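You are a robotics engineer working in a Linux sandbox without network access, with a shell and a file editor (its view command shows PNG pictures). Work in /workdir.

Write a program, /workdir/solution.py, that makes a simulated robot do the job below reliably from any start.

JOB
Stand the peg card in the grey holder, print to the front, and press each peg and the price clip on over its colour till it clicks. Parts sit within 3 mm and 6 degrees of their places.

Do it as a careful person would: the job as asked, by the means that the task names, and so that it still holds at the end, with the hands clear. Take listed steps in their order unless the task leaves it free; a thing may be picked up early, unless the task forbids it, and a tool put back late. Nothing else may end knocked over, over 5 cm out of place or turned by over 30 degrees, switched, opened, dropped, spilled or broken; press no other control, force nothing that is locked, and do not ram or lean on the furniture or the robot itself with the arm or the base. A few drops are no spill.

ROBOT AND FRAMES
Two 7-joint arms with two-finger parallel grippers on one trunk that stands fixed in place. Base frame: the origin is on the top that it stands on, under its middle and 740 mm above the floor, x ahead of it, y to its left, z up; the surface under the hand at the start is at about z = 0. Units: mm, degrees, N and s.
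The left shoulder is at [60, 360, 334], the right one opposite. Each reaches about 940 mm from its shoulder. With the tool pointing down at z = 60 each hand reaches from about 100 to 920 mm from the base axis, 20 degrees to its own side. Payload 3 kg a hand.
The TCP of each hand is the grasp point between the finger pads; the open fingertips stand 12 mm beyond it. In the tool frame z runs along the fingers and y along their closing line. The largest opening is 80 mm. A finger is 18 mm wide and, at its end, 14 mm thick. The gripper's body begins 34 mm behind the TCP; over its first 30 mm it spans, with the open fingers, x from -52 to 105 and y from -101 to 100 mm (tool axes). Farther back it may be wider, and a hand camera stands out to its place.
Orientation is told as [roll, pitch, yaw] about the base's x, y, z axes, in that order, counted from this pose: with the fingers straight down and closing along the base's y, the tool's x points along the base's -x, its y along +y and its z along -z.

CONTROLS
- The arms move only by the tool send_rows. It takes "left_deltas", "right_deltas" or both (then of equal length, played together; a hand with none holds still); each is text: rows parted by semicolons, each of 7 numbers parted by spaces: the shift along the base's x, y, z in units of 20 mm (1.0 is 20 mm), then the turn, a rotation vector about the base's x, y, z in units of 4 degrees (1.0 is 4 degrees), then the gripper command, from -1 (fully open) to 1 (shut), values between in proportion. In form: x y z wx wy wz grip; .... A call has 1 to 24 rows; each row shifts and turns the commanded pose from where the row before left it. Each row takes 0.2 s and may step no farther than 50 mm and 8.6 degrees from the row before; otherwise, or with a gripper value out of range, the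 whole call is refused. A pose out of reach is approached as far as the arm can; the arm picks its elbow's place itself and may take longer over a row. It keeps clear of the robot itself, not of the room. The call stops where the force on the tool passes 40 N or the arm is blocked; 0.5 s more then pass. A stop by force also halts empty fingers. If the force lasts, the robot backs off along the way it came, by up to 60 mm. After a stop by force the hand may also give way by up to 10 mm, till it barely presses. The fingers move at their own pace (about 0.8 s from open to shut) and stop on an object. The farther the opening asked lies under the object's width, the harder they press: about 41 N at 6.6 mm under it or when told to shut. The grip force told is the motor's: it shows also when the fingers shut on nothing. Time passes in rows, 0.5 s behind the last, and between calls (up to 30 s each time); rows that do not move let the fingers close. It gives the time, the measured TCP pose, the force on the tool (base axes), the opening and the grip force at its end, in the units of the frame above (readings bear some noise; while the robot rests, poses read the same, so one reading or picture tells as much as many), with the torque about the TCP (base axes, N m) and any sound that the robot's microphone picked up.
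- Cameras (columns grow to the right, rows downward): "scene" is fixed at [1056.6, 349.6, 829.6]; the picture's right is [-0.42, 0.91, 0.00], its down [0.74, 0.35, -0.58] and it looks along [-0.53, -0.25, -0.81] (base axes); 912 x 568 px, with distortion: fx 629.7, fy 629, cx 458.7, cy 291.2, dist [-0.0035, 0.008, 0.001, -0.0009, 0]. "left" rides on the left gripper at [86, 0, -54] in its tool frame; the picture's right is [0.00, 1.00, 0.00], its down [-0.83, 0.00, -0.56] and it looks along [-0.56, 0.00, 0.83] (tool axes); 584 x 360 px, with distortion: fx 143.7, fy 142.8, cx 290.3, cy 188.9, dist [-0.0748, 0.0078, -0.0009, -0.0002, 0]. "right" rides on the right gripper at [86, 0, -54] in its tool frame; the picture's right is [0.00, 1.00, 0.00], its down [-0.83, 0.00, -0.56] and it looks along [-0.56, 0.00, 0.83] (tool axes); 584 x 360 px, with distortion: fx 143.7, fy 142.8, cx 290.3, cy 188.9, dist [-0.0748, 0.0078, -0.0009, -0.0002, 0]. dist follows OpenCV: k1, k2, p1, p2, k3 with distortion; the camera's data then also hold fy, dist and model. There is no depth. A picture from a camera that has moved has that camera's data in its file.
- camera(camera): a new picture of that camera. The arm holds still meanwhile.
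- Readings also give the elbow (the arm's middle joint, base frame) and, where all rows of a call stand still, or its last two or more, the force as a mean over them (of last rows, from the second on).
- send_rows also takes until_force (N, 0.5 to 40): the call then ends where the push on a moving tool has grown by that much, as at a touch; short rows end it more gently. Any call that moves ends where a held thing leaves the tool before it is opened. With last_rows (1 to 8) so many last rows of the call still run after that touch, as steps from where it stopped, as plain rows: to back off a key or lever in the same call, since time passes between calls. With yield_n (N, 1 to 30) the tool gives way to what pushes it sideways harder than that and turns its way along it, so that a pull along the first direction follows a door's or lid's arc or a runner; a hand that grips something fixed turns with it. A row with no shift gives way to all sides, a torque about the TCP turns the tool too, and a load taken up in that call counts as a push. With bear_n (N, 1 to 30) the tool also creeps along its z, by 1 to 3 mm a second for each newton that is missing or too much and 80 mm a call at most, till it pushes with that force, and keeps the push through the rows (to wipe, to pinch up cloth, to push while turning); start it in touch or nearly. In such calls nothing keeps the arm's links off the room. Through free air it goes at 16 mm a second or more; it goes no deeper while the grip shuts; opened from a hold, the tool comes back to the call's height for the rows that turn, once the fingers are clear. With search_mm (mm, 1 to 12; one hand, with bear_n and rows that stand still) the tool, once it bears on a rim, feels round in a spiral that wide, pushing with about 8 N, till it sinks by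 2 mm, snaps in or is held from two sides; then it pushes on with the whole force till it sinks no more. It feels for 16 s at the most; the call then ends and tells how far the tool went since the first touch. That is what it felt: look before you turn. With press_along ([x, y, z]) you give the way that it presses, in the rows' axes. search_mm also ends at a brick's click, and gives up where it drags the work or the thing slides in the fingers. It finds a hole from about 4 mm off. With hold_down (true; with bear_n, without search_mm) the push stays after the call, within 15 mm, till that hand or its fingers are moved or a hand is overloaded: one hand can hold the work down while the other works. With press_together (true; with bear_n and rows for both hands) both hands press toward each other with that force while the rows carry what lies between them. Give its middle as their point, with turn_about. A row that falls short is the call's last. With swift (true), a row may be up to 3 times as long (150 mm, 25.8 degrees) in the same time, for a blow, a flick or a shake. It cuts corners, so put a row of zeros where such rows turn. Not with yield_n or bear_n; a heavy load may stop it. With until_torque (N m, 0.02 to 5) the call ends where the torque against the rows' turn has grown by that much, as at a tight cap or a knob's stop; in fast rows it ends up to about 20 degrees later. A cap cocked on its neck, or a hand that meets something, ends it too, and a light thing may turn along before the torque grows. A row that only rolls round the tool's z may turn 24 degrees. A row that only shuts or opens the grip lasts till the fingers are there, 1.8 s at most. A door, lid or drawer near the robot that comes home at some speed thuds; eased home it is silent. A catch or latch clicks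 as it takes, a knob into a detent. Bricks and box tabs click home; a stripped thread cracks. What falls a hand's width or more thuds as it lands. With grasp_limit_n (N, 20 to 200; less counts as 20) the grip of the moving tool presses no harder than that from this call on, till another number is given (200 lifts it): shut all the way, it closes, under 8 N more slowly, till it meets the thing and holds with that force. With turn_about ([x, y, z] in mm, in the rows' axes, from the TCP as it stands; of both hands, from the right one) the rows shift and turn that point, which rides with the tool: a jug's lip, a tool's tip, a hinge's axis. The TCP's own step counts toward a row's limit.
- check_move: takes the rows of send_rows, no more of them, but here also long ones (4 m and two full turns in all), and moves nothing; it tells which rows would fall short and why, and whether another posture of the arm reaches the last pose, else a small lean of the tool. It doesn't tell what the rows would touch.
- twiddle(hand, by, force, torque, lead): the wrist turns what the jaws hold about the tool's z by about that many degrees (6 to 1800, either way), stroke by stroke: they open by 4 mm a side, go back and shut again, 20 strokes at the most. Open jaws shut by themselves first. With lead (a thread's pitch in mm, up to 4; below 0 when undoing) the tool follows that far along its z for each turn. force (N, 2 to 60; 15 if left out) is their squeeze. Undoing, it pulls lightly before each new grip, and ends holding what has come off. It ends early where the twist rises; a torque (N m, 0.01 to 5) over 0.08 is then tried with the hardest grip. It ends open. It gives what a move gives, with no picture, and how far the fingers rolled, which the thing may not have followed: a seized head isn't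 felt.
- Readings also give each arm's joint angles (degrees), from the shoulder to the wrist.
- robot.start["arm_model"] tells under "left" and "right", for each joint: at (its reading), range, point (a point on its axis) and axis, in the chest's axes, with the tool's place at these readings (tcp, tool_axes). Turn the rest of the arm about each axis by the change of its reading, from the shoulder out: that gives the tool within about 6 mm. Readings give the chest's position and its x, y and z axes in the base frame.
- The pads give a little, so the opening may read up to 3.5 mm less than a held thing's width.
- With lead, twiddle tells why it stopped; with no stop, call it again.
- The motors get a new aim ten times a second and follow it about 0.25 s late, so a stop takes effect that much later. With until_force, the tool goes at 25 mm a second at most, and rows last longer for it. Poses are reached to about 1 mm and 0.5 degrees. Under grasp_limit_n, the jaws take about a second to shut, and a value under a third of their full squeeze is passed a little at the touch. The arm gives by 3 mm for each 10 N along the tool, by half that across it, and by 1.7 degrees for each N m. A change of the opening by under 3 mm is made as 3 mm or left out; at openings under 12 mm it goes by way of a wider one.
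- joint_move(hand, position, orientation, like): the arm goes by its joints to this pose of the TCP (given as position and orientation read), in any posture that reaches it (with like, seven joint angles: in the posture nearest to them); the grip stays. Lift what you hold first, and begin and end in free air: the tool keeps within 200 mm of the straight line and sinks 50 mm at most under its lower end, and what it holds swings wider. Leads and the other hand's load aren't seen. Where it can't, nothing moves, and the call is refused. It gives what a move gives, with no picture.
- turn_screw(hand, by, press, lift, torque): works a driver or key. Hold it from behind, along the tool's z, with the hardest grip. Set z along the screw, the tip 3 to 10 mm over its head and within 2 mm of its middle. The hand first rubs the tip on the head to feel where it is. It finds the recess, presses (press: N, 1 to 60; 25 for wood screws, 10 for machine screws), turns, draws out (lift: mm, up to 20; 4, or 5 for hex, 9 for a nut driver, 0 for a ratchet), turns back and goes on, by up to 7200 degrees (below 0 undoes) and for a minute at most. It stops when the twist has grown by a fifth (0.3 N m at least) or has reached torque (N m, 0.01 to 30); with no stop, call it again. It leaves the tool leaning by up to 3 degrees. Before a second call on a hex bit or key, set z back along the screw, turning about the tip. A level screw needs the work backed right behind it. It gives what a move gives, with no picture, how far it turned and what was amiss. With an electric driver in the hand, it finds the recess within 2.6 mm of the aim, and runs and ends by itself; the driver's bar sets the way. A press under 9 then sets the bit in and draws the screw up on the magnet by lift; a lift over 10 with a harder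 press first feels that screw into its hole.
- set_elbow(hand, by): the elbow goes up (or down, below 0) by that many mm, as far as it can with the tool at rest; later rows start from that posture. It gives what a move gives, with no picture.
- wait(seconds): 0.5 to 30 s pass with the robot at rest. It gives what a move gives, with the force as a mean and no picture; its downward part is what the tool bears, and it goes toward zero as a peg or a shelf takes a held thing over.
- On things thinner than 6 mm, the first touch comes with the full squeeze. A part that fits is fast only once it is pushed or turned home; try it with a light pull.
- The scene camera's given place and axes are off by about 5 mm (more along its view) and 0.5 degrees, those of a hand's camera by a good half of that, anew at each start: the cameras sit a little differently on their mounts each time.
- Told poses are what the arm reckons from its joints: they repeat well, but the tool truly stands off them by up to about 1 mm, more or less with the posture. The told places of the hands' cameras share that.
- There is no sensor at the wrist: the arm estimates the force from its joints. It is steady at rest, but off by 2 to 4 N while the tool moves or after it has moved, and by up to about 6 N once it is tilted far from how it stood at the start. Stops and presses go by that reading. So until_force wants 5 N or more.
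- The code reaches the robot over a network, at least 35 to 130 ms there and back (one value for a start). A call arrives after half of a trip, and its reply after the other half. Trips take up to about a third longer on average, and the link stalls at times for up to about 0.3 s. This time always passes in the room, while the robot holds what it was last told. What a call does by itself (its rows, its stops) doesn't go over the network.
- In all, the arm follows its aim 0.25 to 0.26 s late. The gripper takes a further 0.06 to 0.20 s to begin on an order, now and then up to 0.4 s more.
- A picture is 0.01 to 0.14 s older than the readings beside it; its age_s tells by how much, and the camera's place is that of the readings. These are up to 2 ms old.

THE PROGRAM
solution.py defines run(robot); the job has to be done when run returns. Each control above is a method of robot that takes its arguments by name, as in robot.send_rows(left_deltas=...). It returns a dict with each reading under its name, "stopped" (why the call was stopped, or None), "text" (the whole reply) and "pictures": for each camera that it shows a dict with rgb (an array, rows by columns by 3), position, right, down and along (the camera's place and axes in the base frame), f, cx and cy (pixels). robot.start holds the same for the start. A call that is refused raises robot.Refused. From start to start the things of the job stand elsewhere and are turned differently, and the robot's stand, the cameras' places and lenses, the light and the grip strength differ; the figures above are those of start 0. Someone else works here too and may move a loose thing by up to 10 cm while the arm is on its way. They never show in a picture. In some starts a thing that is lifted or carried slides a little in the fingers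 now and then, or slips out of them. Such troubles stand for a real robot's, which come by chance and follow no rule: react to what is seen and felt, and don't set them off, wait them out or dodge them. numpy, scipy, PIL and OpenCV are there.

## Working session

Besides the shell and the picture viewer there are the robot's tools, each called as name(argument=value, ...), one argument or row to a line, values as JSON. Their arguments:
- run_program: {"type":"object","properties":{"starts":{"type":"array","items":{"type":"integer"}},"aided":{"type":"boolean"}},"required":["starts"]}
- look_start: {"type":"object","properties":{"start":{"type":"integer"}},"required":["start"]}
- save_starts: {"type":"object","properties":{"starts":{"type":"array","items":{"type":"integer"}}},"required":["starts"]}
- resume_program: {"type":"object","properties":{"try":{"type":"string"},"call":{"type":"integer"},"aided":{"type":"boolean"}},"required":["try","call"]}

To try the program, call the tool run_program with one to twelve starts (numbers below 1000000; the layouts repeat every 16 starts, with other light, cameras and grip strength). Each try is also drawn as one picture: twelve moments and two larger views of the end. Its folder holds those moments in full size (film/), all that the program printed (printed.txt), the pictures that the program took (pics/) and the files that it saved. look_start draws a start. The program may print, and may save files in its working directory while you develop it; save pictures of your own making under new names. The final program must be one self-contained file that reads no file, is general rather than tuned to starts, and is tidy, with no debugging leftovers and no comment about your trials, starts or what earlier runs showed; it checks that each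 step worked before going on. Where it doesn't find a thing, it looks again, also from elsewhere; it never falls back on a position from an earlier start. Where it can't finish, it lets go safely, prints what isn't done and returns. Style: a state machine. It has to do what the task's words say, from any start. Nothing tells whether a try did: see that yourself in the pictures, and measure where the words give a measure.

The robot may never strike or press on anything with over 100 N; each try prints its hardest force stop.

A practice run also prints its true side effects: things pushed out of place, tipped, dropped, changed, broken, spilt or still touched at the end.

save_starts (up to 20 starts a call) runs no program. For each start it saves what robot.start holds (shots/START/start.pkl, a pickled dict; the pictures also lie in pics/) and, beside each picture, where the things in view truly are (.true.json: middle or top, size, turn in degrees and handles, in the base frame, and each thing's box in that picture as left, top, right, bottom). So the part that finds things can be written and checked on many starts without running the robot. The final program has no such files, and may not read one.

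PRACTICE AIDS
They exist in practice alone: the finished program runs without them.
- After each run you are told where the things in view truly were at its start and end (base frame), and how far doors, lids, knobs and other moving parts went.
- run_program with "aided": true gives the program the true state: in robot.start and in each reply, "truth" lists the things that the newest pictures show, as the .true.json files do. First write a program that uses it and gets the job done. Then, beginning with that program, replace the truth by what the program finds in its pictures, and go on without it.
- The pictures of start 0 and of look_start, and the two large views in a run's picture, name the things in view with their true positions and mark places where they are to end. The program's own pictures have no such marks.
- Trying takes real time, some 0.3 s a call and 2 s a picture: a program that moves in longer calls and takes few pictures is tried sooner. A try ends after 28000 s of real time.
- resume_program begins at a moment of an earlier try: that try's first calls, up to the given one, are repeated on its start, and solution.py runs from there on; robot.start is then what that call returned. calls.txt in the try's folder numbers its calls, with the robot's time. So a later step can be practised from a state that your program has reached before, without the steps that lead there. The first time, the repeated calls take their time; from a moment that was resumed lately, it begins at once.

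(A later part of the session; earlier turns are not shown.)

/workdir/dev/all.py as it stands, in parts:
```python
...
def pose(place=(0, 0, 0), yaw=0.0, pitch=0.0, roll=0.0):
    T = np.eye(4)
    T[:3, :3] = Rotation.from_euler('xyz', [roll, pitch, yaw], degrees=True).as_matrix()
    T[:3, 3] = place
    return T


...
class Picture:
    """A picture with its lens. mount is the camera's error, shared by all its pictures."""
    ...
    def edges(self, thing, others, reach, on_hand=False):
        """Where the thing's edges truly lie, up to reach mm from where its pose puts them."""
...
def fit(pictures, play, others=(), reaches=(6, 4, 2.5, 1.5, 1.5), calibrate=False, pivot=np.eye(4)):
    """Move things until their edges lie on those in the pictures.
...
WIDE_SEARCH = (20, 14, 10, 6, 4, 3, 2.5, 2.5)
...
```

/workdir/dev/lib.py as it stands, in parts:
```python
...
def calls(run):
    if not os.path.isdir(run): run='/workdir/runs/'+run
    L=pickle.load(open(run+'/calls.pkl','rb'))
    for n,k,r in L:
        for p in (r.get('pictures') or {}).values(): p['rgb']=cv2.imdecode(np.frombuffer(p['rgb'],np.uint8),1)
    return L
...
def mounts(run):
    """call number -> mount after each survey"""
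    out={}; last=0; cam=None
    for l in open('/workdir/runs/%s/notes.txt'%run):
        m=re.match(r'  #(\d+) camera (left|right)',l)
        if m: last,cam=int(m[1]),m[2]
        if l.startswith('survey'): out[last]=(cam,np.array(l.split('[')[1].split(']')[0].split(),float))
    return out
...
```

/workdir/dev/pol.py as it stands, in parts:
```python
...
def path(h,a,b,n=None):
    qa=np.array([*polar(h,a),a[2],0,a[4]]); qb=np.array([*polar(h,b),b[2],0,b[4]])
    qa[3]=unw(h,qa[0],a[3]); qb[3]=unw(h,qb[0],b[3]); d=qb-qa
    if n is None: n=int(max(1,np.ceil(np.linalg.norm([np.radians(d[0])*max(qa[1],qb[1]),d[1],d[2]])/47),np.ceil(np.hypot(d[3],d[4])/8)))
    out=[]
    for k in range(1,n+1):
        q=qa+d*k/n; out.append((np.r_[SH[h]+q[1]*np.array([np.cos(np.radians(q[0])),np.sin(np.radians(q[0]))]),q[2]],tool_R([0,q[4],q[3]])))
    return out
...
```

```bash
cd /workdir && cat src/70_job.py; ls src dev; cat dev/build.sh dev/tap.py
```

```text
# ---------------------------------------------------------------- the job

SURVEY_VIEWS = ((280, 150, 0), (400, 190, 90), (620, 150, 90), (730, 130, 180))     # ahead, to the front, yaw
SURVEY_HEIGHT = 310.0
LOW_PARK = (400, 470, [-30, 0, 127, 0, 83, 0])      # range, height, and the joints after the first
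HIGH_PARK = (380, 720, [-10, 0, 72, 0, 118, 0])
PLACE_ERROR, TURN_ERROR, LEAN_ERROR = 2.5, 4.5, 1.3
HARDEST_PRESS = 33.0
SLIDING = (.4, .5, 4, .5, 6, .5)        # play of a part in the fingers
CLEAR_SLIDE = (2, 0, 3.5, 3, 6, 3)      # less than this cannot be told from the camera's error
MOST_TROUBLES = 8       # in a row, with no step done between them
MOST_TRIES, MOST_REGRIPS = 5, 3


def misplacement(thing, place):
    """How far the middle of a thing is off its place, as a share of what is accepted."""
    middle = shift(*thing.shape.bounds.mean(1))
    twist = to_twist(inverse(place @ middle) @ thing.T @ middle)
    return max(np.linalg.norm(twist[:3]) / PLACE_ERROR, np.linalg.norm(twist[3:]) / TURN_ERROR)


class Job:
    """The state machine. Each state does one step, checks it, and gives the next state."""

    def __init__(self, robot):
        readings = dict(robot.start)
        self.robot = robot
        self.arms = [Arm(robot, name, readings) for name in ('left', 'right')]
        self.arm = self.front_arm = self.back_arm = None
        self.scene = Scene()
        self.planner = Planner(self.scene)
        self.card_stands = False
        self.bar = None                 # the colour bar that is being served
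        self.clicked = set()
        self.troubles = 0
        self.tries, self.regrips = Counter(), Counter()
        self.tried_grasps = []

    def run(self):
        state = self.begin
        while state:
            note('STATE', state.__name__, self.bar)
            try:
                state = state()
            except (Trouble, self.robot.Refused) as trouble:
                print(f'{state.__name__}: {trouble}')
                note('TROUBLE', trouble)
                self.troubles += 1
                self.tries[self.bar] += 1
                state = self.recover if self.troubles <= MOST_TROUBLES else self.finish

    # ------------------------------------------------------------ states

    def begin(self):
        """The arm on the side that the print faces does most of the work."""
        hands = {arm.name: (arm.T, arm.opening) for arm in self.arms}
        pictures = [Picture(data, np.zeros(6), *hands.get(name, ()))
                    for name, data in self.robot.start['pictures'].items()]
        cards = Plan(pictures).search(CARD_PROBES, range(0, 360, 4), -1)
        self.front_arm, self.back_arm = sorted(self.arms, key=lambda arm: arm.side * cards[0][1, 1])
        self.arm = self.front_arm
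        for arm in self.arms:
            if arm.T[2, 3] < SURVEY_HEIGHT:
                arm.move(at_height(arm.T, SURVEY_HEIGHT))
        return self.survey

    def survey(self):
        scene, side = self.scene, self.front_arm.side
        self.work_with(self.arm if self.card_stands else self.front_arm)
        places = [pose((x + 15 * self.troubles, side * y, SURVEY_HEIGHT), -side * yaw) for x, y, yaw in SURVEY_VIEWS]
        scene.survey([self.planner.view(self.arm, T) for T in places], self.card_stands)
        note('survey', self.arm.mount, [(p.name, p.T[:2, 3].round(1).tolist()) for p in scene.things()])
        if self.card_stands:
            return self.take_part
        return self.check_card if scene.card_in_holder else self.take_card

    def take_card(self):
        """A hand sees a card that it holds only edge on, so one carries while the other watches."""
        scene, before = self.scene, self.scene.card.T
        self.planner.go(self.front_arm, [scene.holder.T @ pose((x, -205, 230), 90, -25) for x in (0, 50, -50)])
        self.arm = self.back_arm
        grasp = self.approach(card_grasps(scene.card), HOVER + 20)
        seen = fit([self.front_arm.look()], dict.fromkeys((scene.card, scene.holder), NEARLY_KNOWN),
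                   scene.things(), (3, 2, 2))
        note('rest', *seen.values(), to_twist(inverse(before) @ scene.card.T))
        if seen[scene.card] < WELL_SEEN or distance(before, scene.card.T) > 4:
            raise Trouble('the card is not where it was')
        self.grip(grasp, 30)
        return self.stand_card

    def stand_card(self):
        arm, seat = self.arm, self.scene.card_seat
        self.planner.go(arm, [raised(seat @ arm.held.T, 45)])
        for _ in range(5):
            if (self.watch_card(30) < (.6, 1.5, 3)).all():
                break
            arm.move(raised(seat @ arm.held.T, 30), 8)
        for height, aim in ((12, seat @ arm.held.nudge(.7)), (-1.5, seat)):
            arm.move(raised(aim @ arm.held.T, height), 2, until_force=7)
            if self.watch_card(max(height, 0))[2] > 3:
                arm.held.misses += 1
                raise Trouble('the card does not go into the holder')
        self.release(HOVER + 20)
        return self.check_card

    def check_card(self):
        scene = self.scene
        self.work_with(self.front_arm)
        seen = scene.place_standing_card(self.front_views(-75, 75))
        note('card', seen, to_twist(inverse(scene.card_seat) @ scene.card.T))
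        if seen < WELL_SEEN or distance(scene.card.T, scene.card_seat) > 4:
            raise Trouble('the card does not stand in the holder')
        self.card_stands, self.troubles = True, 0
        return self.take_part

    def take_part(self):
        scene = self.scene
        bare = [bar for bar in range(len(BAR_PLACES)) if bar not in scene.mounted and self.tries[bar] < MOST_TRIES]
        if not bare:
            return self.inspect
        for self.bar, arm, grasp in self.options(bare):
            self.park_other(arm, grasp.hand)
            if way := self.way_to(arm, grasp, HOVER):
                break
        else:
            self.bar = bare[0]
            raise Trouble(f'no {scene.bar_colours[self.bar]} part is in sight and in reach')
        self.arm = arm
        if not arm.calibrated:
            return self.survey
        arm.asked_opening = grasp.opening
        arm.travel(way)
        part, before = grasp.thing, grasp.thing.T
        seen = fit([arm.look()], {part: (4, 4, 0, 0, 0, 1)}, scene.things())
        note('hover', part.name, round(seen[part], 2), to_twist(inverse(before) @ part.T), to_twist(grasp.T))
        if seen[part] < WELL_SEEN or distance(before, part.T) > 4:
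            self.tried_grasps.append(grasp.hand)
            raise Trouble(f'the {part.name} is not where it was')
        self.grip(grasp, HOVER)
        return self.slide_on

    def slide_on(self):
        """Carry the part over its bar, line it up with the card as that leans, and lower it."""
        arm, scene, held = self.arm, self.scene, self.arm.held
        part, depth = held.thing, slot_depth(held.thing.colour)
        seats = sorted(scene.seats(self.bar),
                       key=lambda seat: 30 * self.shortfall(arm, seat, held) + arm.roll_to(seat @ held.T))
        self.planner.go(arm, [raised(seat @ held.T, depth + 25) for seat in seats])
        for _ in range(3):
            picture = arm.look()
            self.watch_part(picture)
            seen = scene.place_standing_card([picture], LEANING)
            note('lean', round(seen, 2), to_twist(inverse(scene.card_seat) @ scene.card.T))
            if seen < PARTLY_SEEN:
                raise Trouble('the card is not seen under the hand')
            seat = scene.seat(self.bar, part.T) @ held.nudge((1, 2.5))
            aside = np.linalg.norm((inverse(seat) @ part.T)[:2, 3])
            arm.settle(seat @ shift(z=depth + 13) @ held.T)
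            if aside < 4:
                break
        arm.move(seat @ shift(z=max(depth - 14, depth / 2)) @ held.T, 5, until_force=7)
        note('slid', (inverse(seat) @ part.T)[:3, 3] - (0, 0, depth))
        if part.T[2, 3] > seat[2, 3] + depth - 8 or not arm.holds:
            held.misses += 1
            raise Trouble(f'the {part.name} does not slide on')
        return self.press_on

    def press_on(self):
        """Set the card upright by the part, and press that straight down."""
        arm, scene, held = self.arm, self.scene, self.arm.held
        part, height = held.thing, arm.T[2, 3]
        scene.card.move_to(scene.upright_card)
        seat = scene.seat(self.bar, part.T)
        arm.settle(at_height(seat @ held.T, height), 1.5)
        heard = self.press(seat @ held.T, min(self.shortfall(arm, seat, held), slot_depth(part.colour) / 2))
        heard += self.release(HOVER + 18)
        if part in scene.waiting:
            scene.waiting.remove(part)
            scene.mounted[self.bar] = part
        if heard.rfind('snap') > heard.rfind('pop'):
            self.clicked.add(self.bar)
            self.troubles = 0
        elif 'pop' in heard:
            self.clicked.discard(self.bar)
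        if self.bar in self.clicked:
            part.T = seat
        elif self.regrips[self.bar] < MOST_REGRIPS:
            return self.regrip
        return self.take_part

    def regrip(self):
        """Take a part that sits on the card anew, lower down and by its broad sides."""
        part = self.scene.mounted[self.bar]
        self.regrips[self.bar] += 1
        self.work_with(self.front_arm)
        self.check_parts(self.front_views(BAR_PLACES[self.bar] - 25, BAR_PLACES[self.bar] + 25), [self.bar])
        self.grip(self.approach(waist_grasps(part), HOVER + 18), 0)
        return self.press_on

    def inspect(self):
        scene = self.scene
        self.work_with(self.front_arm)
        self.check_parts(self.front_views(-90, 0, 90), list(scene.mounted))
        wrong = self.wrong_bars()
        if abs(to_twist(inverse(scene.card_seat) @ scene.card.T)[3]) > LEAN_ERROR:
            wrong += sorted(scene.mounted, key=lambda bar: abs(BAR_PLACES[bar]))[:1]
        note('wrong', wrong, to_twist(inverse(scene.card_seat) @ scene.card.T))
        for self.bar in wrong:
            if self.regrips[self.bar] < MOST_REGRIPS:
                return self.regrip
        return self.finish

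    def recover(self):
        arm, scene = self.arm, self.scene
        self.robot.camera(camera='scene')  # DEV
        if arm.holds and arm.held.thing not in scene.mounted.values():
            arm.move(raised(arm.T, 35), 15)
            return self.stand_card if arm.held.thing is scene.card else self.slide_on
        arm.held = None
        arm.set_opening(max(arm.opening, 28))
        if arm.T[2, 3] < SURVEY_HEIGHT:
            arm.move(raised(arm.T, 40), 15)
        return self.survey

    def finish(self):
        scene = self.scene
        for arm in self.arms:
            with suppress(Trouble, self.robot.Refused):
                self.park(arm)
        if not self.card_stands:
            print('Not done: the card does not stand in the holder, and no part is on it.')
        else:
            for bar, colour in enumerate(scene.bar_colours):
                if bar not in scene.mounted or bar in self.wrong_bars():
                    print(f'Not done: no part sits clicked and straight over bar {bar + 1} ({colour}).')

    # ------------------------------------------------------------ steps that several states share

    def work_with(self, arm):
        self.arm = arm
        self.park_other(arm)

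    def park_other(self, arm, target=None):
        other, = (each for each in self.arms if each is not arm)
        self.park(other, target)

    def park(self, arm, target=None):
        """Raise an arm out of the way. Its shoulder is slimmest toward where it points."""
        bearing, (radius, z, joints) = 0.0, HIGH_PARK if arm is self.front_arm else LOW_PARK
        if target is not None and arm.to_polar(target)[1] < SHOULDER_ROOM:
            bearing, (radius, z, joints) = float(arm.to_polar(target)[0]), HIGH_PARK
        goal = arm.from_polar(bearing, radius, z, 45 * arm.side, 0, 0)
        if distance(arm.T, goal) > 60:
            if arm.T[2, 3] < 380:
                now, _, _, roll, *_ = arm.to_polar(arm.T)
                self.planner.go(arm, [arm.from_polar(now * part, 450, 420, roll * .8, 0, 0) for part in (.7, 0)])
            arm.reposture(goal, [-bearing, *joints])

    def options(self, bars):
        """Ways to fetch a part for one bar after another, the easiest first."""
        for bar in bars:
            ways = [(arm, grasp) for part in self.scene.waiting if part.colour == self.scene.bar_colours[bar]
                    for grasp in head_grasps(part) for arm in self.arms if arm.spans(grasp.hand)]
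            for arm, grasp in sorted(ways, key=lambda way: self.effort(*way)):
                if self.has_room(arm, grasp, HOVER) and any(
                        self.shortfall(arm, seat, grasp) < np.inf for seat in self.scene.seats(bar)):
                    yield bar, arm, grasp

    def effort(self, arm, grasp):
        failures = sum(np.abs(to_twist(inverse(T) @ grasp.hand)).max() < 5 for T in self.tried_grasps)
        in_the_open = min(self.front_arm.to_polar(grasp.hand)[1], SHOULDER_ROOM)
        return (grasp.cost + arm.roll_to(grasp.hand) / 60 + 25 * (arm is not self.arm)
                + 10 * (arm is not self.front_arm) + 60 * failures + in_the_open / 4)

    def has_room(self, arm, grasp, hover):
        way = [raised(grasp.hand, hover), grasp.hand]
        return self.planner.gap(arm, way, grasp.opening, [grasp.thing]) > WORK_GAP + 1

    def way_to(self, arm, grasp, hover):
        """A way to over the grasp, if the hand can go down from there with some reach to spare."""
        spare = shift(*-5 * unit(arm.from_other_shoulder(grasp.hand))) @ raised(grasp.hand, -3)
        return self.planner.way(arm, raised(grasp.hand, hover), max(grasp.opening, arm.opening), [grasp.hand, spare])

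    def approach(self, grasps, hover):
        """Bring the hand over the best of the grasps, and give that."""
        arm = self.arm
        for grasp in sorted(grasps, key=lambda grasp: self.effort(arm, grasp)):
            if arm.spans(grasp.hand) and self.has_room(arm, grasp, hover) and (way := self.way_to(arm, grasp, hover)):
                arm.asked_opening = grasp.opening
                arm.travel(way)
                return grasp
        raise Trouble(f'the {grasps[0].thing.name} is out of reach')

    def shortfall(self, arm, seat, grasp):
        """How far short of its seat a part must be let go, for the hand to keep clear."""
        things = self.scene.things(grasp.thing)
        for height, lowest in ((0, -3), (11, 11), (16, 16)):
            T = raised(seat @ grasp.T, lowest)
            stays_on = height <= slot_depth(grasp.thing.colour) / 2
            if stays_on and arm.spans(T) and clearance([T], hand_boxes(grasp.opening), things) > WORK_GAP:
                return height
        return np.inf

    def watch_card(self, height):
        """Measure how the card lies in the hand. Gives how far its feet are off a place over the seat."""
        arm, scene, card = self.arm, self.scene, self.scene.card
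        guesses = [arm.T @ pose((x, 0, 0), 0, pitch) @ inverse(arm.held.T)
                   for pitch in (0, 7, -7, 14, -14) for x in (0, 10, -10)]
        seen = best_fit([self.front_arm.look()], card, guesses, (10, 1, 10, .3, 8, .5), scene.things(),
                        WIDE_SEARCH[1:], .8)
        if seen < WELL_SEEN or not arm.holds:
            raise Trouble('the card is not seen in the hand')
        arm.held.T = inverse(card.T) @ arm.T
        feet = np.array([(-150, 0, 0), (150, 0, 0)])
        miss = apply(inverse(raised(scene.card_seat, height)) @ card.T, feet) - feet
        note('watch', round(seen, 2), miss.ravel(), to_twist(arm.held.T))
        return np.abs(miss).max(0)

    def watch_part(self, picture):
        """Measure how the part lies in the hand. A slide aside looks like one down, which is likelier."""
        arm, held = self.arm, self.arm.held
        part = held.thing
        guesses = [arm.T @ pose((0, 0, z), 0, pitch) @ inverse(held.T) for pitch in (0, 12, -12) for z in (0, -6)]
        seen = best_fit([picture], part, guesses, SLIDING, self.scene.things(), (6, 4, 2.5, 1.5, 1.5), .75, held.T)
        slide = to_twist(inverse(arm.T) @ part.T @ held.T)
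        note('inhand', round(seen, 2), slide, 2.0 * (np.abs(slide) > CLEAR_SLIDE)[2:].any())
        if seen < .5 or not arm.holds:
            raise Trouble(f'the {part.name} is not seen in the hand')
        held.T = held.T @ inverse(from_twist(slide * (np.abs(slide) > CLEAR_SLIDE)))
        part.T = arm.T @ inverse(held.T)

    def check_parts(self, pictures, bars):
        scene = self.scene
        scene.place_standing_card(pictures)
        for bar in bars:
            seen = scene.place_mounted_part(pictures, bar)
            part = scene.mounted[bar]  # DEV
            note('final', bar, bar in self.clicked, round(seen, 2), to_twist(inverse(scene.seat(bar, part.T) @ shift(z=34)) @ part.T @ shift(z=34)))
            if seen < .5:
                self.clicked.discard(bar)
                raise Trouble(f'the {scene.mounted.pop(bar).name} is not on the card')

    def wrong_bars(self):
        return [bar for bar, part in self.scene.mounted.items()
                if bar not in self.clicked or misplacement(part, self.scene.seat(bar, part.T)) > 1]

    def grip(self, grasp, lift):
        arm, name = self.arm, grasp.thing.name
        self.tried_grasps.append(grasp.hand)
        arm.settle(at_height(grasp.hand, arm.T[2, 3] - 8), 1.5)
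        if arm.move(grasp.hand, 6, until_force=9) or distance(arm.T, grasp.hand) > 4:
            raise Trouble(f'the fingers do not get down to the {name}')
        arm.settle(grasp.hand, 1.2)
        arm.set_opening(0)
        error = (inverse(grasp.hand) @ arm.T)[:3, 3]
        arm.held = replace(grasp, T=grasp.T @ shift(error[0], 0, error[2]))
        if not arm.holds:
            raise Trouble(f'the fingers missed the {name}')
        stopped = lift and arm.move(raised(arm.T, lift), 10)
        if stopped or not arm.holds:
            raise Trouble(f'the {name} did not come up')

    def press(self, home, short):
        """Push down, step by step, till the part clicks or is that far short of home. Gives the sounds."""
        arm, heard = self.arm, ''
        for _ in range(25):
            height, spare = arm.T[2, 3] - home[2, 3], HARDEST_PRESS - arm.force[2]
            if height < (short + .7 if short else -3) or spare < 0:
                break
            last = 'snap' in heard
            step = min(2 if last else 3.5, 1 + spare / 3)
            stopped = arm.push(raised(home, max(height - step, short - 1 if short else -5)))
            heard += arm.heard
            if stopped or last:
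                break
        note('press', heard, round(arm.T[2, 3] - home[2, 3], 1), round(arm.force[2]))
        arm.relax()
        return heard + arm.heard

    def release(self, rise):
        """Let go and rise. Gives the sounds."""
        arm = self.arm
        opening, arm.held = arm.held.opening, None
        arm.set_opening(opening)
        heard = arm.heard
        arm.move(raised(arm.T, rise), 16)
        return heard + arm.heard

    def front_views(self, *places):
        return [self.planner.view(self.arm, self.scene.holder.T @ pose((x, -60, 200), 90)) for x in places]


def run(robot):
    Job(robot).run()
dev:
all.py
build.sh
c1.png
c2.png
chk.py
crop.py
ctx.sh
dims.py
e1.py
e2.py
e3.py
e4.py
e5.py
e6.py
e7.py
e8.py
e9.py
ed.py
explib.py
fit3.pkl
fitlib0.py
ih1.pkl
ih2.pkl
lib.py
m0.png
m1.png
m2.png
m3.png
mont.py
pol.py
rep.py
replay.py
src_v1
src_v2
t.py
t2.py
tap.py
tile.py
vl.py

src:
10_base.py
20_shapes.py
30_pictures.py
40_survey.py
45_scene.py
50_arm.py
60_planner.py
70_job.py
#!/bin/bash
# build.sh final | dev [extra files]
cd /workdir
if [ "$1" = final ]; then cat src/[1-9]*.py | grep -vE '^\s*note\(|# DEV$' > solution.py
else shift; cat src/[1-9]*.py "$@" dev/tap.py > solution.py; fi
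python -m py_compile solution.py && wc -l solution.py; rm -rf __pycache__


# ======== dev logging ========
import pickle as _pk, time as _tm, traceback as _tb
class _Tap:
    def __init__(s, robot):
        s._r = robot; s.Refused = robot.Refused; s.start = {k: v for k, v in robot.start.items() if k != 'truth'}
        s.log = [('start', {}, s._strip(robot.start))]; s.n = 0
    def _strip(s, r):
        r = dict(r)
        if r.get('pictures'):
            r['pictures'] = {c: {**p, 'rgb': cv2.imencode('.png', p['rgb'])[1].tobytes()} for c, p in r['pictures'].items()}
        return r
    def __getattr__(s, name):
        f = getattr(s._r, name)
        def call(**k):
            try: r = f(**k)
            except s.Refused as e:
                s.log.append((name, k, {'refused': str(e)})); note('REFUSED', name, str(e)[:200]); raise
            s.log.append((name, k, s._strip(r))); s.n += 1
            if name == 'check_move': note('  #%d check' % s.n, r['text'][:140].replace('\n', ' '))
            elif name == 'camera': note('  #%d camera' % s.n, k['camera'])
            else:
                for h in ('left', 'right'):
                    if h + '_deltas' in k or k.get('hand') == h:
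                        note('  #%d t%.0f' % (s.n, r['time_s']), h[0], r[h + '_position'], r[h + '_orientation'], 'F', r[h + '_ft_force'], 'w', r[h + '_gripper_width'], r[h + '_gripper_force'], {a: b for a, b in k.items() if 'deltas' not in a} or '', r.get('heard') or '', (r['stopped'] or '')[:110])
            s.truth = r.get('truth')
            return {k: v for k, v in r.items() if k != 'truth'}
        return call
_notes = []
def note(*a):
    with np.printoptions(precision=2, suppress=True, linewidth=250):
        _notes.append(' '.join(str(x) for x in a))
_run = run
def run(robot):
    t = _Tap(robot)
    try: _run(t)
    except Exception:
        note(_tb.format_exc()); raise
    finally:
        _pk.dump(t.log, open('calls.pkl', 'wb')); open('notes.txt', 'w').write('\n'.join(_notes) + '\n')
```

```bash
cd /workdir && cat dev/lib.py dev/replay.py dev/ed.py dev/rep.py dev/ctx.sh dev/t.py dev/e8.py; ls runs | tail -40; ls shots | head -80 | tr '\n' ' '
```

```text
import glob,pickle,sys,time,os,json
_src=''.join(open(f).read() for f in sorted(glob.glob('/workdir/src/[1-9]*.py')))
open('/workdir/dev/all.py','w').write(_src)
def note(*a):
    if os.environ.get('V'): print(*a)
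exec(compile(_src,'/workdir/dev/all.py','exec'))
np.set_printoptions(suppress=True,precision=2,linewidth=200)
def calls(run):
    if not os.path.isdir(run): run='/workdir/runs/'+run
    L=pickle.load(open(run+'/calls.pkl','rb'))
    for n,k,r in L:
        for p in (r.get('pictures') or {}).values(): p['rgb']=cv2.imdecode(np.frombuffer(p['rgb'],np.uint8),1)
    return L
def pictures(L,start=False):
    M={}; out=[]; R={}
    for i,(n,k,r) in enumerate(L):
        R.update(r)
        if n=='start' and not start: continue
        for c,p in (r.get('pictures') or {}).items():
            m=M.setdefault(c,np.zeros(6))
            P=Picture(p,m) if c=='scene' else Picture(p,m,pose(R[c+'_position'],*R[c+'_orientation'][::-1]),R[c+'_gripper_width'])
            P.cam=c; P.opening=R.get(c+'_gripper_width'); P.call=i; P.truth=r.get('truth'); out.append(P)
    return out
def truths(L):
    T={}
    for n,k,r in L:
        for t in r.get('truth') or []: T[(t['name'],tuple(t['centre']))]=t
    return list(T.values())
def survey_run(s): return '/workdir/runs/%03d_start%d'%(7+s//8,s)
def overlay(P,things,k=2,crop=None,others=None,reach=2):
    im=cv2.resize(np.ascontiguousarray(P.rgb[...,::-1]).clip(0,255).astype(np.uint8),None,fx=k,fy=k,interpolation=cv2.INTER_CUBIC)
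    for t in things:
        f=P.edges(t,others or things,reach)
        if f is None: continue
        for p,o,w in zip(P.project(f[0]),f[2],f[4]):
            cv2.circle(im,tuple(np.round(((p+.5)*k-.5)*16).astype(int).tolist()),16,(255,0,255) if abs(o)<1 and w>0 else (0,0,0),-1,cv2.LINE_AA,4)
    if crop is not None: im=im[crop[1]*k:crop[3]*k,crop[0]*k:crop[2]*k]
    return im
def tile(ims,cols,out='/workdir/dev/c1.png'):
    H=max(i.shape[0] for i in ims); W=max(i.shape[1] for i in ims)
    ims=[cv2.copyMakeBorder(i,0,H-i.shape[0],0,W-i.shape[1],0) for i in ims]
    while len(ims)%cols: ims.append(np.zeros_like(ims[0]))
    cv2.imwrite(out,np.vstack([np.hstack(ims[i:i+cols]) for i in range(0,len(ims),cols)]))
def err(t,tr,name,per=180,off=np.eye(4)):
    T=t.T@off
    c=min([q for q in tr if name in q['name']],key=lambda q:np.hypot(*(T[:2,3]-q['centre'][:2])))
    d=apply(inverse(pose(c['centre'],c['yaw'])),T[:3,3]); return np.r_[d[:2],wrap(yaw_of(T)-c['yaw'],per)].round(1)
def cropat(P,pt,w=60,h=50,k=4,things=(),others=None):
    c=P.project(np.array([pt],float))[0].astype(int); H,W=P.rgb.shape[:2]
    x0=int(np.clip(c[0]-w,0,W-2*w)); y0=int(np.clip(c[1]-h,0,H-2*h))
    return overlay(P,list(things),k,(x0,y0,x0+2*w,y0+2*h),others)
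def pics(run): return {p.call:p for p in pictures(calls(run))}
import re
def mounts(run):
    """call number -> mount after each survey"""
    out={}; last=0; cam=None
    for l in open('/workdir/runs/%s/notes.txt'%run):
        m=re.match(r'  #(\d+) camera (left|right)',l)
        if m: last,cam=int(m[1]),m[2]
        if l.startswith('survey'): out[last]=(cam,np.array(l.split('[')[1].split(']')[0].split(),float))
    return out
def calibrated_pics(run):
    P=pics(run); M=mounts(run)
    for c,p in P.items():
        ms=[m for k,(cam,m) in M.items() if cam==p.cam and k<=c+10]
        p.mount=ms[-1].copy() if ms else np.zeros(6)
    return P
from lib import *
import copy
class End(BaseException): pass
class Replay:
    class Refused(Exception): pass
    def __init__(s,L): s.L=L; s.i=0; s.start={k:v for k,v in L[0][2].items() if k!='truth'}
    def __getattr__(s,name):
        def call(**k):
            s.i+=1
            if s.i>=len(s.L): raise End('end')
            n,kk,r=s.L[s.i]
            if n!=name: raise End('diverged at %d: %s vs %s'%(s.i,n,name))
            if 'refused' in r: raise s.Refused(r['refused'])
            return {a:b for a,b in r.items() if a!='truth'}
        return call
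def sub(f,a,b,n=1):
    import glob
    f=glob.glob('/workdir/src/%s*'%f)[0]
    s=open(f).read(); assert a in s,(f,a); open(f,'w').write(s.replace(a,b,n))
def between(f,a,b,new):
    """replace from the start of a up to (not including) b; b None = end of file"""
    import glob
    f=glob.glob('/workdir/src/%s*'%f)[0]
    s=open(f).read(); i=s.index(a); j=len(s) if b is None else s.index(b,i); open(f,'w').write(s[:i]+new+s[j:])
"""rep.py RUNPREFIX : summary per try"""
import re,glob,sys,numpy as np
np.set_printoptions(suppress=True,precision=1,linewidth=200)
num=lambda l:np.array([float(v) for v in re.findall(r'-?\d+\.\d*',l)])
for run in sorted(glob.glob('/workdir/runs/%s*'%sys.argv[1]),key=lambda r:int(r.split('start')[1])):
    N=open(run+'/notes.txt').read().split('\n'); G=lambda k:[l for l in N if l.startswith(k)]
    F=np.array([num(l) for l in G('final')][-13:]); s=int(run.split('start')[1])
    print(run[14:],'L%d'%(s%16),'calls',len(G('  #')),'surv',len(G('survey')),'regrip',len(G('STATE regrip')),'clicked',sum('True' in l for l in G('final')[-13:]),
      ('sup %.2f worst %s'%(F[:,0].min(),np.abs(F[:,1:]).max(0))) if len(F) else '','leansup',min([num(l)[0] for l in G('lean')]+[1]),[(l.split(']')[0][7:],float(num(l)[-3])) for l in G('wrong')])
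    for i,l in enumerate(N):
        c=lambda:([m for m in N[:i+1] if m.startswith('  #')] or ['#0'])[-1].split()[0]
        if l.startswith(('TROUBLE','Traceback','REFUSED')): print('    ',c(),l[:170])
        if l.startswith('  #') and re.search(r' (thud|pop)',l): print('    ',c(),re.search(r' (thud|pop)',l)[1])
        if l.startswith('inhand'):
            v=num(l)
            if v[-1]>1.2 or v[0]<.8: print('    ',c(),l[:150])
#!/bin/bash
# ctx.sh run call before after
f=/workdir/runs/$1/notes.txt; n=$(grep -n "^  #$2 " $f | head -1 | cut -d: -f1); a=$((n-$3)); [ $a -lt 1 ] && a=1
sed -n "$a,$((n+$4))p" $f | grep -v 'camera \(left\|right\|scene\)$\|every row is in reach' | sed "s/, / /g;s/  */ /g;s/{'until_force': \([0-9]*\)}/u\1/;s/stopped in row [0-9]* ([a-z]* hand): the force on the tool ch.*/TOUCH/" | cut -c1-${5:-150}
from lib import *
seen=set(); out=[]; D=[]
for run in sorted(os.listdir('../runs'))[::-1]:
    s=int(run.split('start')[1])
    if s in seen or not os.path.exists('../runs/%s/calls.pkl'%run): continue
    r=pickle.load(open('../runs/%s/calls.pkl'%run,'rb'))[0][2]
    if 'arm_model' not in r: continue
    seen.add(s); M=list(mounts(run).values())[:1] if os.path.exists('../runs/%s/notes.txt'%run) and run>'013' else []
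    for c in ('left','right'):
        p=r['pictures'][c]; p['rgb']=cv2.imdecode(np.frombuffer(p['rgb'],np.uint8),1)
        P=Picture(p,np.zeros(6),pose(r[c+'_position'],*r[c+'_orientation'][::-1]),r[c+'_gripper_width'])
        fit([P],{},(),WIDE_SEARCH,calibrate=True); f=P.edges(P.pads,(),2,True); sup=np.mean((abs(f.offset)<1)&(f.weight>0))
        if sup<.85: print(s,c,sup,P.mount)
        if M and M[0][0]==c:
            m=M[0][1]; D.append(P.mount[:3]+np.cross(np.radians(P.mount[3:]),(0,40,93))-m[:3]-np.cross(np.radians(m[3:]),(0,40,93)))
D=np.array(D); print(len(seen),len(D),D.mean(0),D.std(0),abs(D).max(0))
class Drop(Job):
    n=0
    def options(self,bars):
        return super().options([[0,1,12,2,3,4,5][self.n]])
    def slide_on(self):
        arm,scene,held=self.arm,self.scene,self.arm.held
        rng=np.random.default_rng(int(abs(arm.T[0,3])*100))
        way=None
        for s in scene.seats(self.bar):
            way=way or self.planner.way(arm,raised(s@held.T,slot_depth(held.thing.colour)+25))
        k=int(rng.integers(1,len(way)+1))
        arm.travel(way[:k]); arm.held=None; scene.waiting.remove(held.thing)
        arm.set_opening(36); arm.move(raised(arm.T,30))
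        self.n+=1
        if self.n<7: return self.take_part
        self.work_with(self.front_arm); arm=self.arm; side=arm.side
        for x,y,yaw in SURVEY_VIEWS+((620,-40,90),(380,-40,60)):
            self.planner.view(arm,pose((x,side*y,SURVEY_HEIGHT),-side*yaw))
        self.robot.camera(camera='scene')
        if abs(scene.holder.T[0,3]-550)<5 and abs(scene.holder.T[1,3]+100)<5:
            arm.set_opening(20)
            for lean,yaw,x in ((44,0,570),(55,0,570),(70,0,570),(-25,0,620),(-46,0,620),(-60,0,620)):
                arm.travel(line(arm.T,pose((x,-330,170),yaw,lean)))
                arm.move(pose((x,-330,90),yaw,lean),20)
                arm.move(pose((x,-330,8),yaw,lean),2,until_force=6)
                note('TOUCH',lean,arm.T[2,3],arm.force)
                arm.move(at_height(arm.T,170))
        return None
def run(robot): Drop(robot).run()
014_start1
014_start2
014_start3
014_start4
014_start5
015_start16
015_start17
015_start18
015_start23
015_start24
015_start28
015_start29
015_start30
016_start100002
016_start200014
016_start300008
016_start400001
016_start500006
016_start600009
016_start700010
016_start800015
017_start32
017_start35
017_start37
017_start43
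018_start14
018_start3
018_start8
019_start1600
019_start1601
019_start1602
019_start1603
019_start1604
019_start1605
019_start1606
019_start1608
019_start1611
019_start1612
019_start1613
019_start1614
0 1 10 11 12 13 14 15 2 3 4 5 6 7 8 9 
```

View /workdir/start0/pics/000_scene.png

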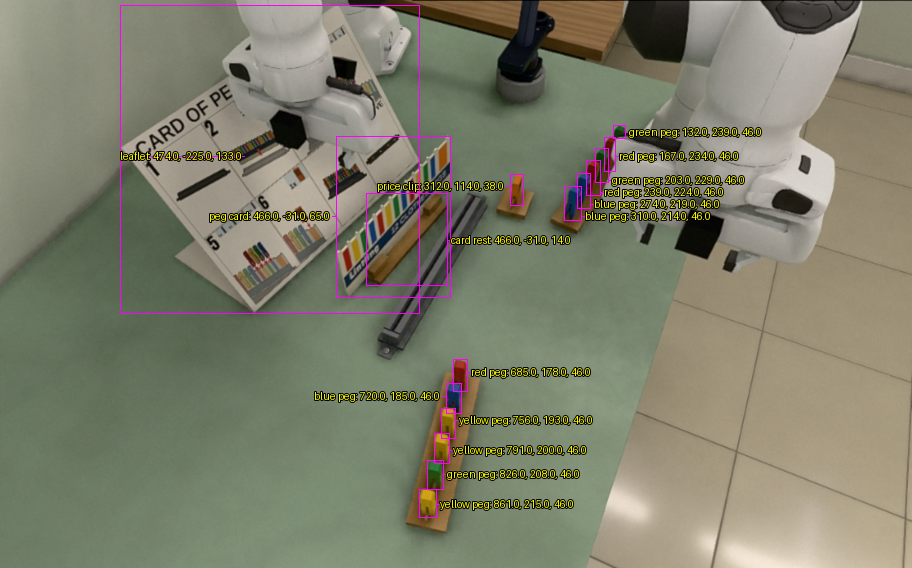

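```bash
cd /workdir && cp -r src dev/src_v3 && cd dev && cat > t.py <<'E'
from lib import *
seen=set(); out=[]; D=[]
for run in sorted(os.listdir('../runs'))[::-1]:
    s=int(run.split('start')[1])
    if s in seen or not os.path.exists('../runs/%s/calls.pkl'%run): continue
    r=pickle.load(open('../runs/%s/calls.pkl'%run,'rb'))[0][2]
    if 'arm_model' not in r: continue
    if len(r['pictures'])<3: print(run,list(r['pictures'])); continue
    seen.add(s); M=list(mounts(run).values())[:1] if os.path.exists('../runs/%s/notes.txt'%run) and run>'013' else []
    for c in ('left','right'):
        p=r['pictures'][c]; p['rgb']=cv2.imdecode(np.frombuffer(p['rgb'],np.uint8),1)
        P=Picture(p,np.zeros(6),pose(r[c+'_position'],*r[c+'_orientation'][::-1]),r[c+'_gripper_width'])
        fit([P],{},(),WIDE_SEARCH,calibrate=True); f=P.edges(P.pads,(),2,True); sup=np.mean((abs(f.offset)<1)&(f.weight>0))
        if sup<.85: print(s,c,sup,P.mount)
        if M and M[0][0]==c:
            m=M[0][1]; D.append(P.mount[:3]+np.cross(np.radians(P.mount[3:]),(0,40,93))-m[:3]-np.cross(np.radians(m[3:]),(0,40,93)))
D=np.array(D); print(len(seen),len(D),D.mean(0),D.std(0),abs(D).max(0))
E
time python t.py
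```

```text
1600 right 0.71875 [-0.45  4.29  1.44  0.14 -0.16 -0.26]
013_start11 []
012_start11 []
011_start11 []
15 right 0.78125 [ 2.7   0.67  3.69  0.15 -0.23 -0.24]
48 38 [-0.13 -0.01 -0.04] [0.3  0.39 0.43] [0.75 0.79 0.94]
real	0m6.393s
user	0m6.063s
sys	0m0.428s
```

```bash
cd /workdir && grep -n "STATE take_card" runs/019_start1613/notes.txt | head; sed -n 22,95p runs/019_start1613/notes.txt | grep -v 'camera \(left\|right\|scene\)$\|every row is in reach' | sed "s/, / /g;s/  */ /g" | cut -c1-230
```

```text
20:STATE take_card None
64:STATE take_card None
 #18 t38 r [550.0 -254.3 230.4] [-0.4 -24.6 90.4] F [1.0 -0.7 0.6] w 80.1 0.0 
 #20 t42 l [495.6 48.9 150.0] [0.4 0.1 -3.5] F [0.1 0.9 1.0] w 36.0 0.2 
rest 0.9136904761904762 0.9942857142857143 [-0.15 -0.3 -0. 0. 0. -0.1 ]
 #22 t43 l [496.0 48.3 142.2] [0.0 -0.3 -4.0] F [0.1 0.4 0.6] w 36.0 0.0 
 #23 t46 l [496.4 48.4 97.9] [-0.3 0.1 -3.5] F [0.0 0.0 1.1] w 36.0 0.1 {'until_force': 9} 
 #24 t47 l [496.4 48.4 98.0] [-0.3 0.1 -3.5] F [-0.1 -0.1 1.0] w 2.8 27.1 
 #25 t48 l [496.5 48.5 128.4] [-0.3 0.1 -3.5] F [0.0 0.1 -2.2] w 2.4 28.0 
STATE stand_card None
 #27 t50 l [550.3 -50.4 141.0] [0.3 0.0 -0.1] F [-1.4 0.8 0.0] w 3.8 28.0 
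TROUBLE the card is not seen in the hand
STATE recover None
 #30 t53 l [550.2 -49.4 175.5] [0.2 0.1 -0.1] F [0.3 1.4 -1.6] w 2.4 27.6 
STATE stand_card None
 #32 t55 l [550.2 -50.6 141.0] [0.1 0.1 -0.2] F [0.0 -0.4 1.0] w 0.0 21.5 stopped in row 5 (left hand): the held thing left the tool; the commanded pose is now the measured one
TROUBLE the left hand did not arrive: stopped in row 5 (left hand): the held thing left the tool; the commanded pose is now the measured one
STATE recover None
 #34 t57 l [550.3 -50.5 141.2] [0.1 0.1 -0.2] F [0.1 -0.5 1.0] w 28.0 0.1 
 #35 t58 l [550.0 -50.4 180.9] [0.1 0.1 -0.2] F [0.5 -0.7 -1.2] w 28.0 0.0 
STATE survey None
 #37 t61 l [457.3 148.8 419.9] [0.0 0.0 -4.8] F [-0.5 -0.9 -1.3] w 28.0 0.0 
 #38 t62 l [459.4 360.0 470.3] [0.1 0.1 0.0] F [-0.7 -1.1 -1.0] w 28.0 0.0 {'hand': 'left' 'position': [459.9 360.1 470.0] 'orientation': [0.0 0.0 0.0] 'like': [-0.0 -30 0 127 0 83 0]} 
 #40 t67 r [310.1 -149.8 310.1] [0.0 0.2 -0.1] F [-0.4 -0.1 1.3] w 80.1 0.0 
 #43 t71 r [430.2 -190.3 309.9] [0.2 -0.3 89.9] F [0.6 0.8 0.2] w 80.1 0.1 
 #46 t74 r [649.9 -150.0 310.0] [-0.2 0.2 90.0] F [-0.2 -1.5 -0.2] w 80.1 0.0 
 #49 t78 r [759.8 -130.1 310.2] [0.1 -0.2 -179.9] F [-0.5 -2.4 -0.3] w 80.1 0.0 
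survey [ 0.35 -2.79 -5.78 -0.18 0.12 -0.04] [('holder' [550.0 -48.8]) ('card' [545.5 6.1]) ('card rest' [545.1 6.0]) ('leaflet' [503.2 195.0]) ('rail' [795.4 -170.4]) ('rail' [385.4 -250.1]) ('rail' [766.0 31.3]) ('red peg' [779.6
STATE take_card None
 #52 t92 r [549.3 -253.5 230.3] [-0.2 -25.0 90.2] F [0.3 -0.3 -0.3] w 80.1 0.1 
 #54 t97 l [544.8 5.7 149.2] [-0.2 0.0 0.6] F [-0.4 -1.8 0.0] w 36.0 0.0 
rest 0.8808139534883721 0.8628571428571429 [-0.13 0.39 0. -0. 0. -0.24]
 #56 t98 l [545.7 7.2 141.1] [0.2 -0.4 0.6] F [0.3 -1.8 0.2] w 36.0 0.2 
 #57 t101 l [546.1 6.5 98.0] [-0.2 0.0 0.6] F [-0.4 -0.7 0.2] w 36.0 0.1 {'until_force': 9} 
 #58 t102 l [545.9 6.3 98.0] [0.2 0.3 0.6] F [-0.4 -0.7 0.1] w 3.1 27.5 
 #59 t103 l [545.2 6.1 127.9] [0.2 0.3 0.6] F [-0.5 0.2 -1.3] w 3.1 28.3 
STATE stand_card None
 #61 t105 l [551.0 -48.7 141.4] [-0.3 0.0 -0.3] F [0.1 1.4 -1.3] w 3.1 28.2 
watch 0.9 [ 0.89 0.01 16.26 0.89 -1.49 16.67] [ 0.51 0.49 86.94 -0.08 0.08 0.14]
 #63 t107 l [550.1 -48.6 125.0] [-0.2 0.1 0.2] F [-1.0 0.2 1.2] w 3.1 28.4 
watch 0.9 [ 0.03 -1.01 -0.53 0.03 -0.31 0.11] [ 0.54 0.52 87.21 0.01 0.22 0.22]
 #65 t109 l [550.3 -48.5 106.3] [-0.1 0.4 0.0] F [-0.5 -1.6 1.0] w 3.1 27.8 {'until_force': 7} 
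watch 0.88 [-0.15 -0.1 -0.33 -0.15 -0.39 -0.95] [ 0.55 0.49 86.94 -0.08 0.28 0.21]
 #67 t112 l [550.3 -49.0 95.9] [0.1 0.3 0.0] F [-0.5 -1.9 4.1] w 3.1 27.6 {'until_force': 7} 
watch 0.86 [-0.18 0.26 1.44 -0.18 -0.3 0.71] [ 0.56 0.42 86.82 -0.31 0.16 0.26]
 #69 t113 l [550.1 -48.3 94.0] [0.1 0.3 0.0] F [-0.5 -0.7 0.1] w 36.0 0.1 
 #70 t115 l [550.1 -48.6 145.9] [0.1 0.3 0.0] F [-1.2 -0.9 -0.2] w 36.0 0.0 
STATE check_card None
 #72 t118 l [457.3 149.7 420.4] [0.1 -0.2 -4.9] F [-0.8 -0.2 -0.4] w 36.0 0.1 
 #73 t119 l [460.0 360.4 470.5] [-0.3 0.0 0.1] F [-0.4 -1.3 -0.6] w 36.0 0.2 {'hand': 'left' 'position': [459.9 360.1 470.0] 'orientation': [0.0 0.0 0.0] 'like': [-0.0 -30 0 127 0 83 0]} 
```

```bash
cd /workdir && python dev/rep.py 019 | cut -c1-210; python dev/rep.py 016 | cut -c1-170; for r in runs/019*; do echo -n "$r "; grep -m1 -B1 "STATE stand_card" $r/notes.txt | head -1 | sed 's/.*F //'; done
```

```text
019_start1600 L0 calls 424 surv 1 regrip 0 clicked 13 sup 0.83 worst [1.1 0.8 0.9 0.4 2.  0.2] leansup 0.76 [('', -0.08)]
     #353 inhand 1.0 [ 0.25  0.03 -1.43  0.03 -9.83  0.02] 2.0
019_start1601 L1 calls 133 surv 0 regrip 0 clicked 0  leansup 1 []
     #17 TROUBLE the holder or the card is not seen clearly
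     #32 TROUBLE the holder or the card is not seen clearly
     #47 TROUBLE the holder or the card is not seen clearly
     #62 TROUBLE the holder or the card is not seen clearly
     #77 TROUBLE the holder or the card is not seen clearly
     #92 TROUBLE the holder or the card is not seen clearly
     #100 TROUBLE the left hand did not arrive: stopped in row 15 (left hand): the arm was blocked (forearm on something outside); the commanded pose is now the measured one
     #115 TROUBLE the holder or the card is not seen clearly
     #131 TROUBLE the holder or the card is not seen clearly
019_start1602 L2 calls 1171 surv 7 regrip 3 clicked 12 sup 0.83 worst [ 3.7  0.6  9.2  0.6 12.3  0.3] leansup 0.66 [('8', 0.35), ('', 0.44)]
     #294 TROUBLE the red peg is out of reach
     #728 TROUBLE no yellow part is in sight and in reach
     #825 TROUBLE no yellow part is in sight and in reach
     #922 TROUBLE no yellow part is in sight and in reach
     #1019 TROUBLE no yellow part is in sight and in reach
     #1116 TROUBLE no yellow part is in sight and in reach
019_start1603 L3 calls 459 surv 1 regrip 4 clicked 13 sup 0.82 worst [0.8 0.8 0.6 0.6 2.2 0.3] leansup 0.8 [('', 0.47)]
019_start1604 L4 calls 404 surv 2 regrip 0 clicked 13 sup 0.83 worst [0.7 0.4 0.8 0.4 1.7 0.2] leansup 0.94 [('', 0.35)]
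019_start1605 L5 calls 390 surv 1 regrip 0 clicked 13 sup 0.79 worst [0.9 0.5 0.7 0.3 1.3 0.2] leansup 0.83 [('', 0.45)]
019_start1606 L6 calls 512 surv 3 regrip 5 clicked 13 sup 0.80 worst [0.8 0.5 0.8 1.3 0.8 1. ] leansup 0.8 [('10', 0.21), ('10', 0.25), ('10', 0.42), ('6', 1.43), ('', 0.56)]
     #402 TROUBLE the green peg is out of reach
     #432 TROUBLE the green peg is out of reach
019_start1608 L8 calls 523 surv 2 regrip 4 clicked 13 sup 0.83 worst [0.9 0.7 0.5 1.1 1.5 0.6] leansup 0.8 [('9', 0.65), ('9', 0.56), ('', 0.15)]
     #469 TROUBLE the yellow peg is out of reach
019_start1611 L11 calls 415 surv 1 regrip 2 clicked 13 sup 0.82 worst [0.8 0.5 0.7 0.3 1.7 0.2] leansup 0.84 [('', 0.32)]
019_start1612 L12 calls 497 surv 3 regrip 3 clicked 13 sup 0.81 worst [1.1 0.9 0.7 0.4 1.5 0.4] leansup 0.69 [('11', 0.03), ('', 0.51)]
     #379 inhand 1.0 [ 0.13  0.11 -3.72  0.17 -2.55 -0.  ] 2.0
     #392 TROUBLE the price clip is not where it was
019_start1613 L13 calls 442 surv 3 regrip 0 clicked 13 sup 0.83 worst [1.  0.5 1.1 0.3 1.6 0.2] leansup 0.82 [('', 0.77)]
     #28 TROUBLE the card is not seen in the hand
     #32 TROUBLE the left hand did not arrive: stopped in row 5 (left hand): the held thing left the tool; the commanded pose is now the measured one
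019_start1614 L14 calls 420 surv 1 regrip 0 clicked 13 sup 0.80 worst [1.2 0.4 0.9 0.4 1.5 0.1] leansup 0.46 [('', 0.64)]
     #341 TROUBLE the left hand has no free way
     #347 inhand 0.78 [-0.    0.25  0.69  0.19  0.18  0.15] 0.0
016_start100002 L2 calls 801 surv 6 regrip 2 clicked 12 sup 0.84 worst [ 1.1  0.5 10.2  0.3  3.2  0.2] leansup 0.65 [('', 0.3)]
     #33 TROUBLE the card does not go into the holder
     #65 inhand 1.0 [-1.46  0.33  2.53  0.    0.85  0.  ] 1.26
     #162 inhand 1.0 [-1.37 -0.13  2.94  0.    0.21 -0.  ] 1.31
     #218 inhand 1.0 [  0.47  -0.     0.56  -0.   -13.05   0.  ] 3.05
     #436 inhand 1.0 [ 3.71  0.38 -2.79 -0.    1.55 -0.  ] 1.56
     #575 TROUBLE no yellow part is in sight and in reach
     #626 TROUBLE no yellow part is in sight and in reach
     #675 TROUBLE no yellow part is in sight and in reach
     #724 TROUBLE no yellow part is in sight and in reach
     #775 TROUBLE no yellow part is in sight and in reach
016_start200014 L14 calls 414 surv 1 regrip 1 clicked 13 sup 0.82 worst [0.7 0.4 0.5 0.2 1.3 0.1] leansup 0.76 [('', 0.31)]
     #314 TROUBLE the left hand has no free way
     #372 inhand 1.0 [ 2.47  0.07 -2.19 -0.    5.97  0.  ] 1.33
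016_start300008 L8 calls 770 surv 6 regrip 3 clicked 12 sup 0.77 worst [ 0.6  0.5 12.   0.2  2.   0.2] leansup 0.81 [('', -0.21)]
     #55 inhand 1.0 [-2.84  0.48  3.    0.   -0.4  -0.  ] 1.62
     #556 TROUBLE no yellow part is in sight and in reach
     #603 TROUBLE no yellow part is in sight and in reach
     #650 TROUBLE no yellow part is in sight and in reach
     #697 TROUBLE no yellow part is in sight and in reach
     #744 TROUBLE no yellow part is in sight and in reach
016_start400001 L1 calls 423 surv 2 regrip 0 clicked 13 sup 0.86 worst [1.1 0.5 0.5 0.4 1.6 0.3] leansup 0.66 [('', -0.03)]
     #153 inhand 1.0 [-3.09 -0.63  2.87 -0.   -0.46 -0.  ] 1.65
     #348 inhand 0.9 [ 4.85 -0.37 -3.29 -0.    1.01 -0.  ] 2.22
016_start500006 L6 calls 402 surv 1 regrip 0 clicked 0  leansup 0.7 []
     #32 TROUBLE the card does not go into the holder
     #338 inhand 1.0 [ 3.89 -0.   -3.87  0.    1.08  0.  ] 2.01
     #341 TROUBLE the blue peg does not slide on
     #348 TROUBLE the blue peg does not slide on
     #355 TROUBLE the blue peg does not slide on
     #362 TROUBLE the blue peg does not slide on
     #369 TROUBLE the blue peg does not slide on
     #376 TROUBLE the blue peg does not slide on
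     #384 TROUBLE the blue peg does not slide on
     #392 TROUBLE the blue peg does not slide on
     #399 TROUBLE the blue peg does not slide on
     #401 REFUSED joint_move it found no way there; nothing moved
016_start600009 L9 calls 406 surv 1 regrip 1 clicked 13 sup 0.81 worst [0.7 0.7 0.7 0.4 1.9 0.2] leansup 0.83 [('', 0.12)]
     #56 inhand 1.0 [-2.31 -0.09  2.56 -0.    0.36 -0.  ] 1.42
     #207 inhand 1.0 [-0.94  0.19  3.85  0.    1.28  0.  ] 1.66
     #335 inhand 1.0 [ 4.07 -0.29 -3.04 -0.    1.68 -0.  ] 1.81
     #362 inhand 1.0 [ 3.7   0.1  -2.99 -0.    5.42 -0.  ] 1.44
016_start700010 L10 calls 386 surv 1 regrip 0 clicked 13 sup 0.80 worst [0.7 0.4 0.4 0.3 2.1 0.2] leansup 0.88 [('', 0.13)]
016_start800015 L15 calls 387 surv 1 regrip 0 clicked 13 sup 0.83 worst [0.7 0.3 0.2 0.3 1.3 0.3] leansup 0.78 [('', 0.19)]
runs/019_start1600 [-0.1, 0.2, -0.5] w 3.0 27.1   
runs/019_start1601 runs/019_start1602 [-0.6, -1.1, -0.7] w 2.9 39.9   
runs/019_start1603 [0.5, 0.7, 0.0] w 3.0 28.1   
runs/019_start1604 [0.0, -0.2, -0.3] w 3.0 28.1   
runs/019_start1605 [-1.0, 0.7, -2.3] w 3.0 29.2   
runs/019_start1606 [0.6, 0.0, -0.7] w 3.1 39.0   
runs/019_start1608 [0.7, -1.1, -0.6] w 3.0 44.5   
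runs/019_start1611 [-0.4, -0.1, -0.5] w 3.0 30.7   
runs/019_start1612 [1.2, -0.1, -2.0] w 3.1 34.5   
runs/019_start1613 [0.0, 0.1, -2.2] w 2.4 28.0   
runs/019_start1614 [-0.6, -1.9, 2.0] w 3.0 41.7   
```

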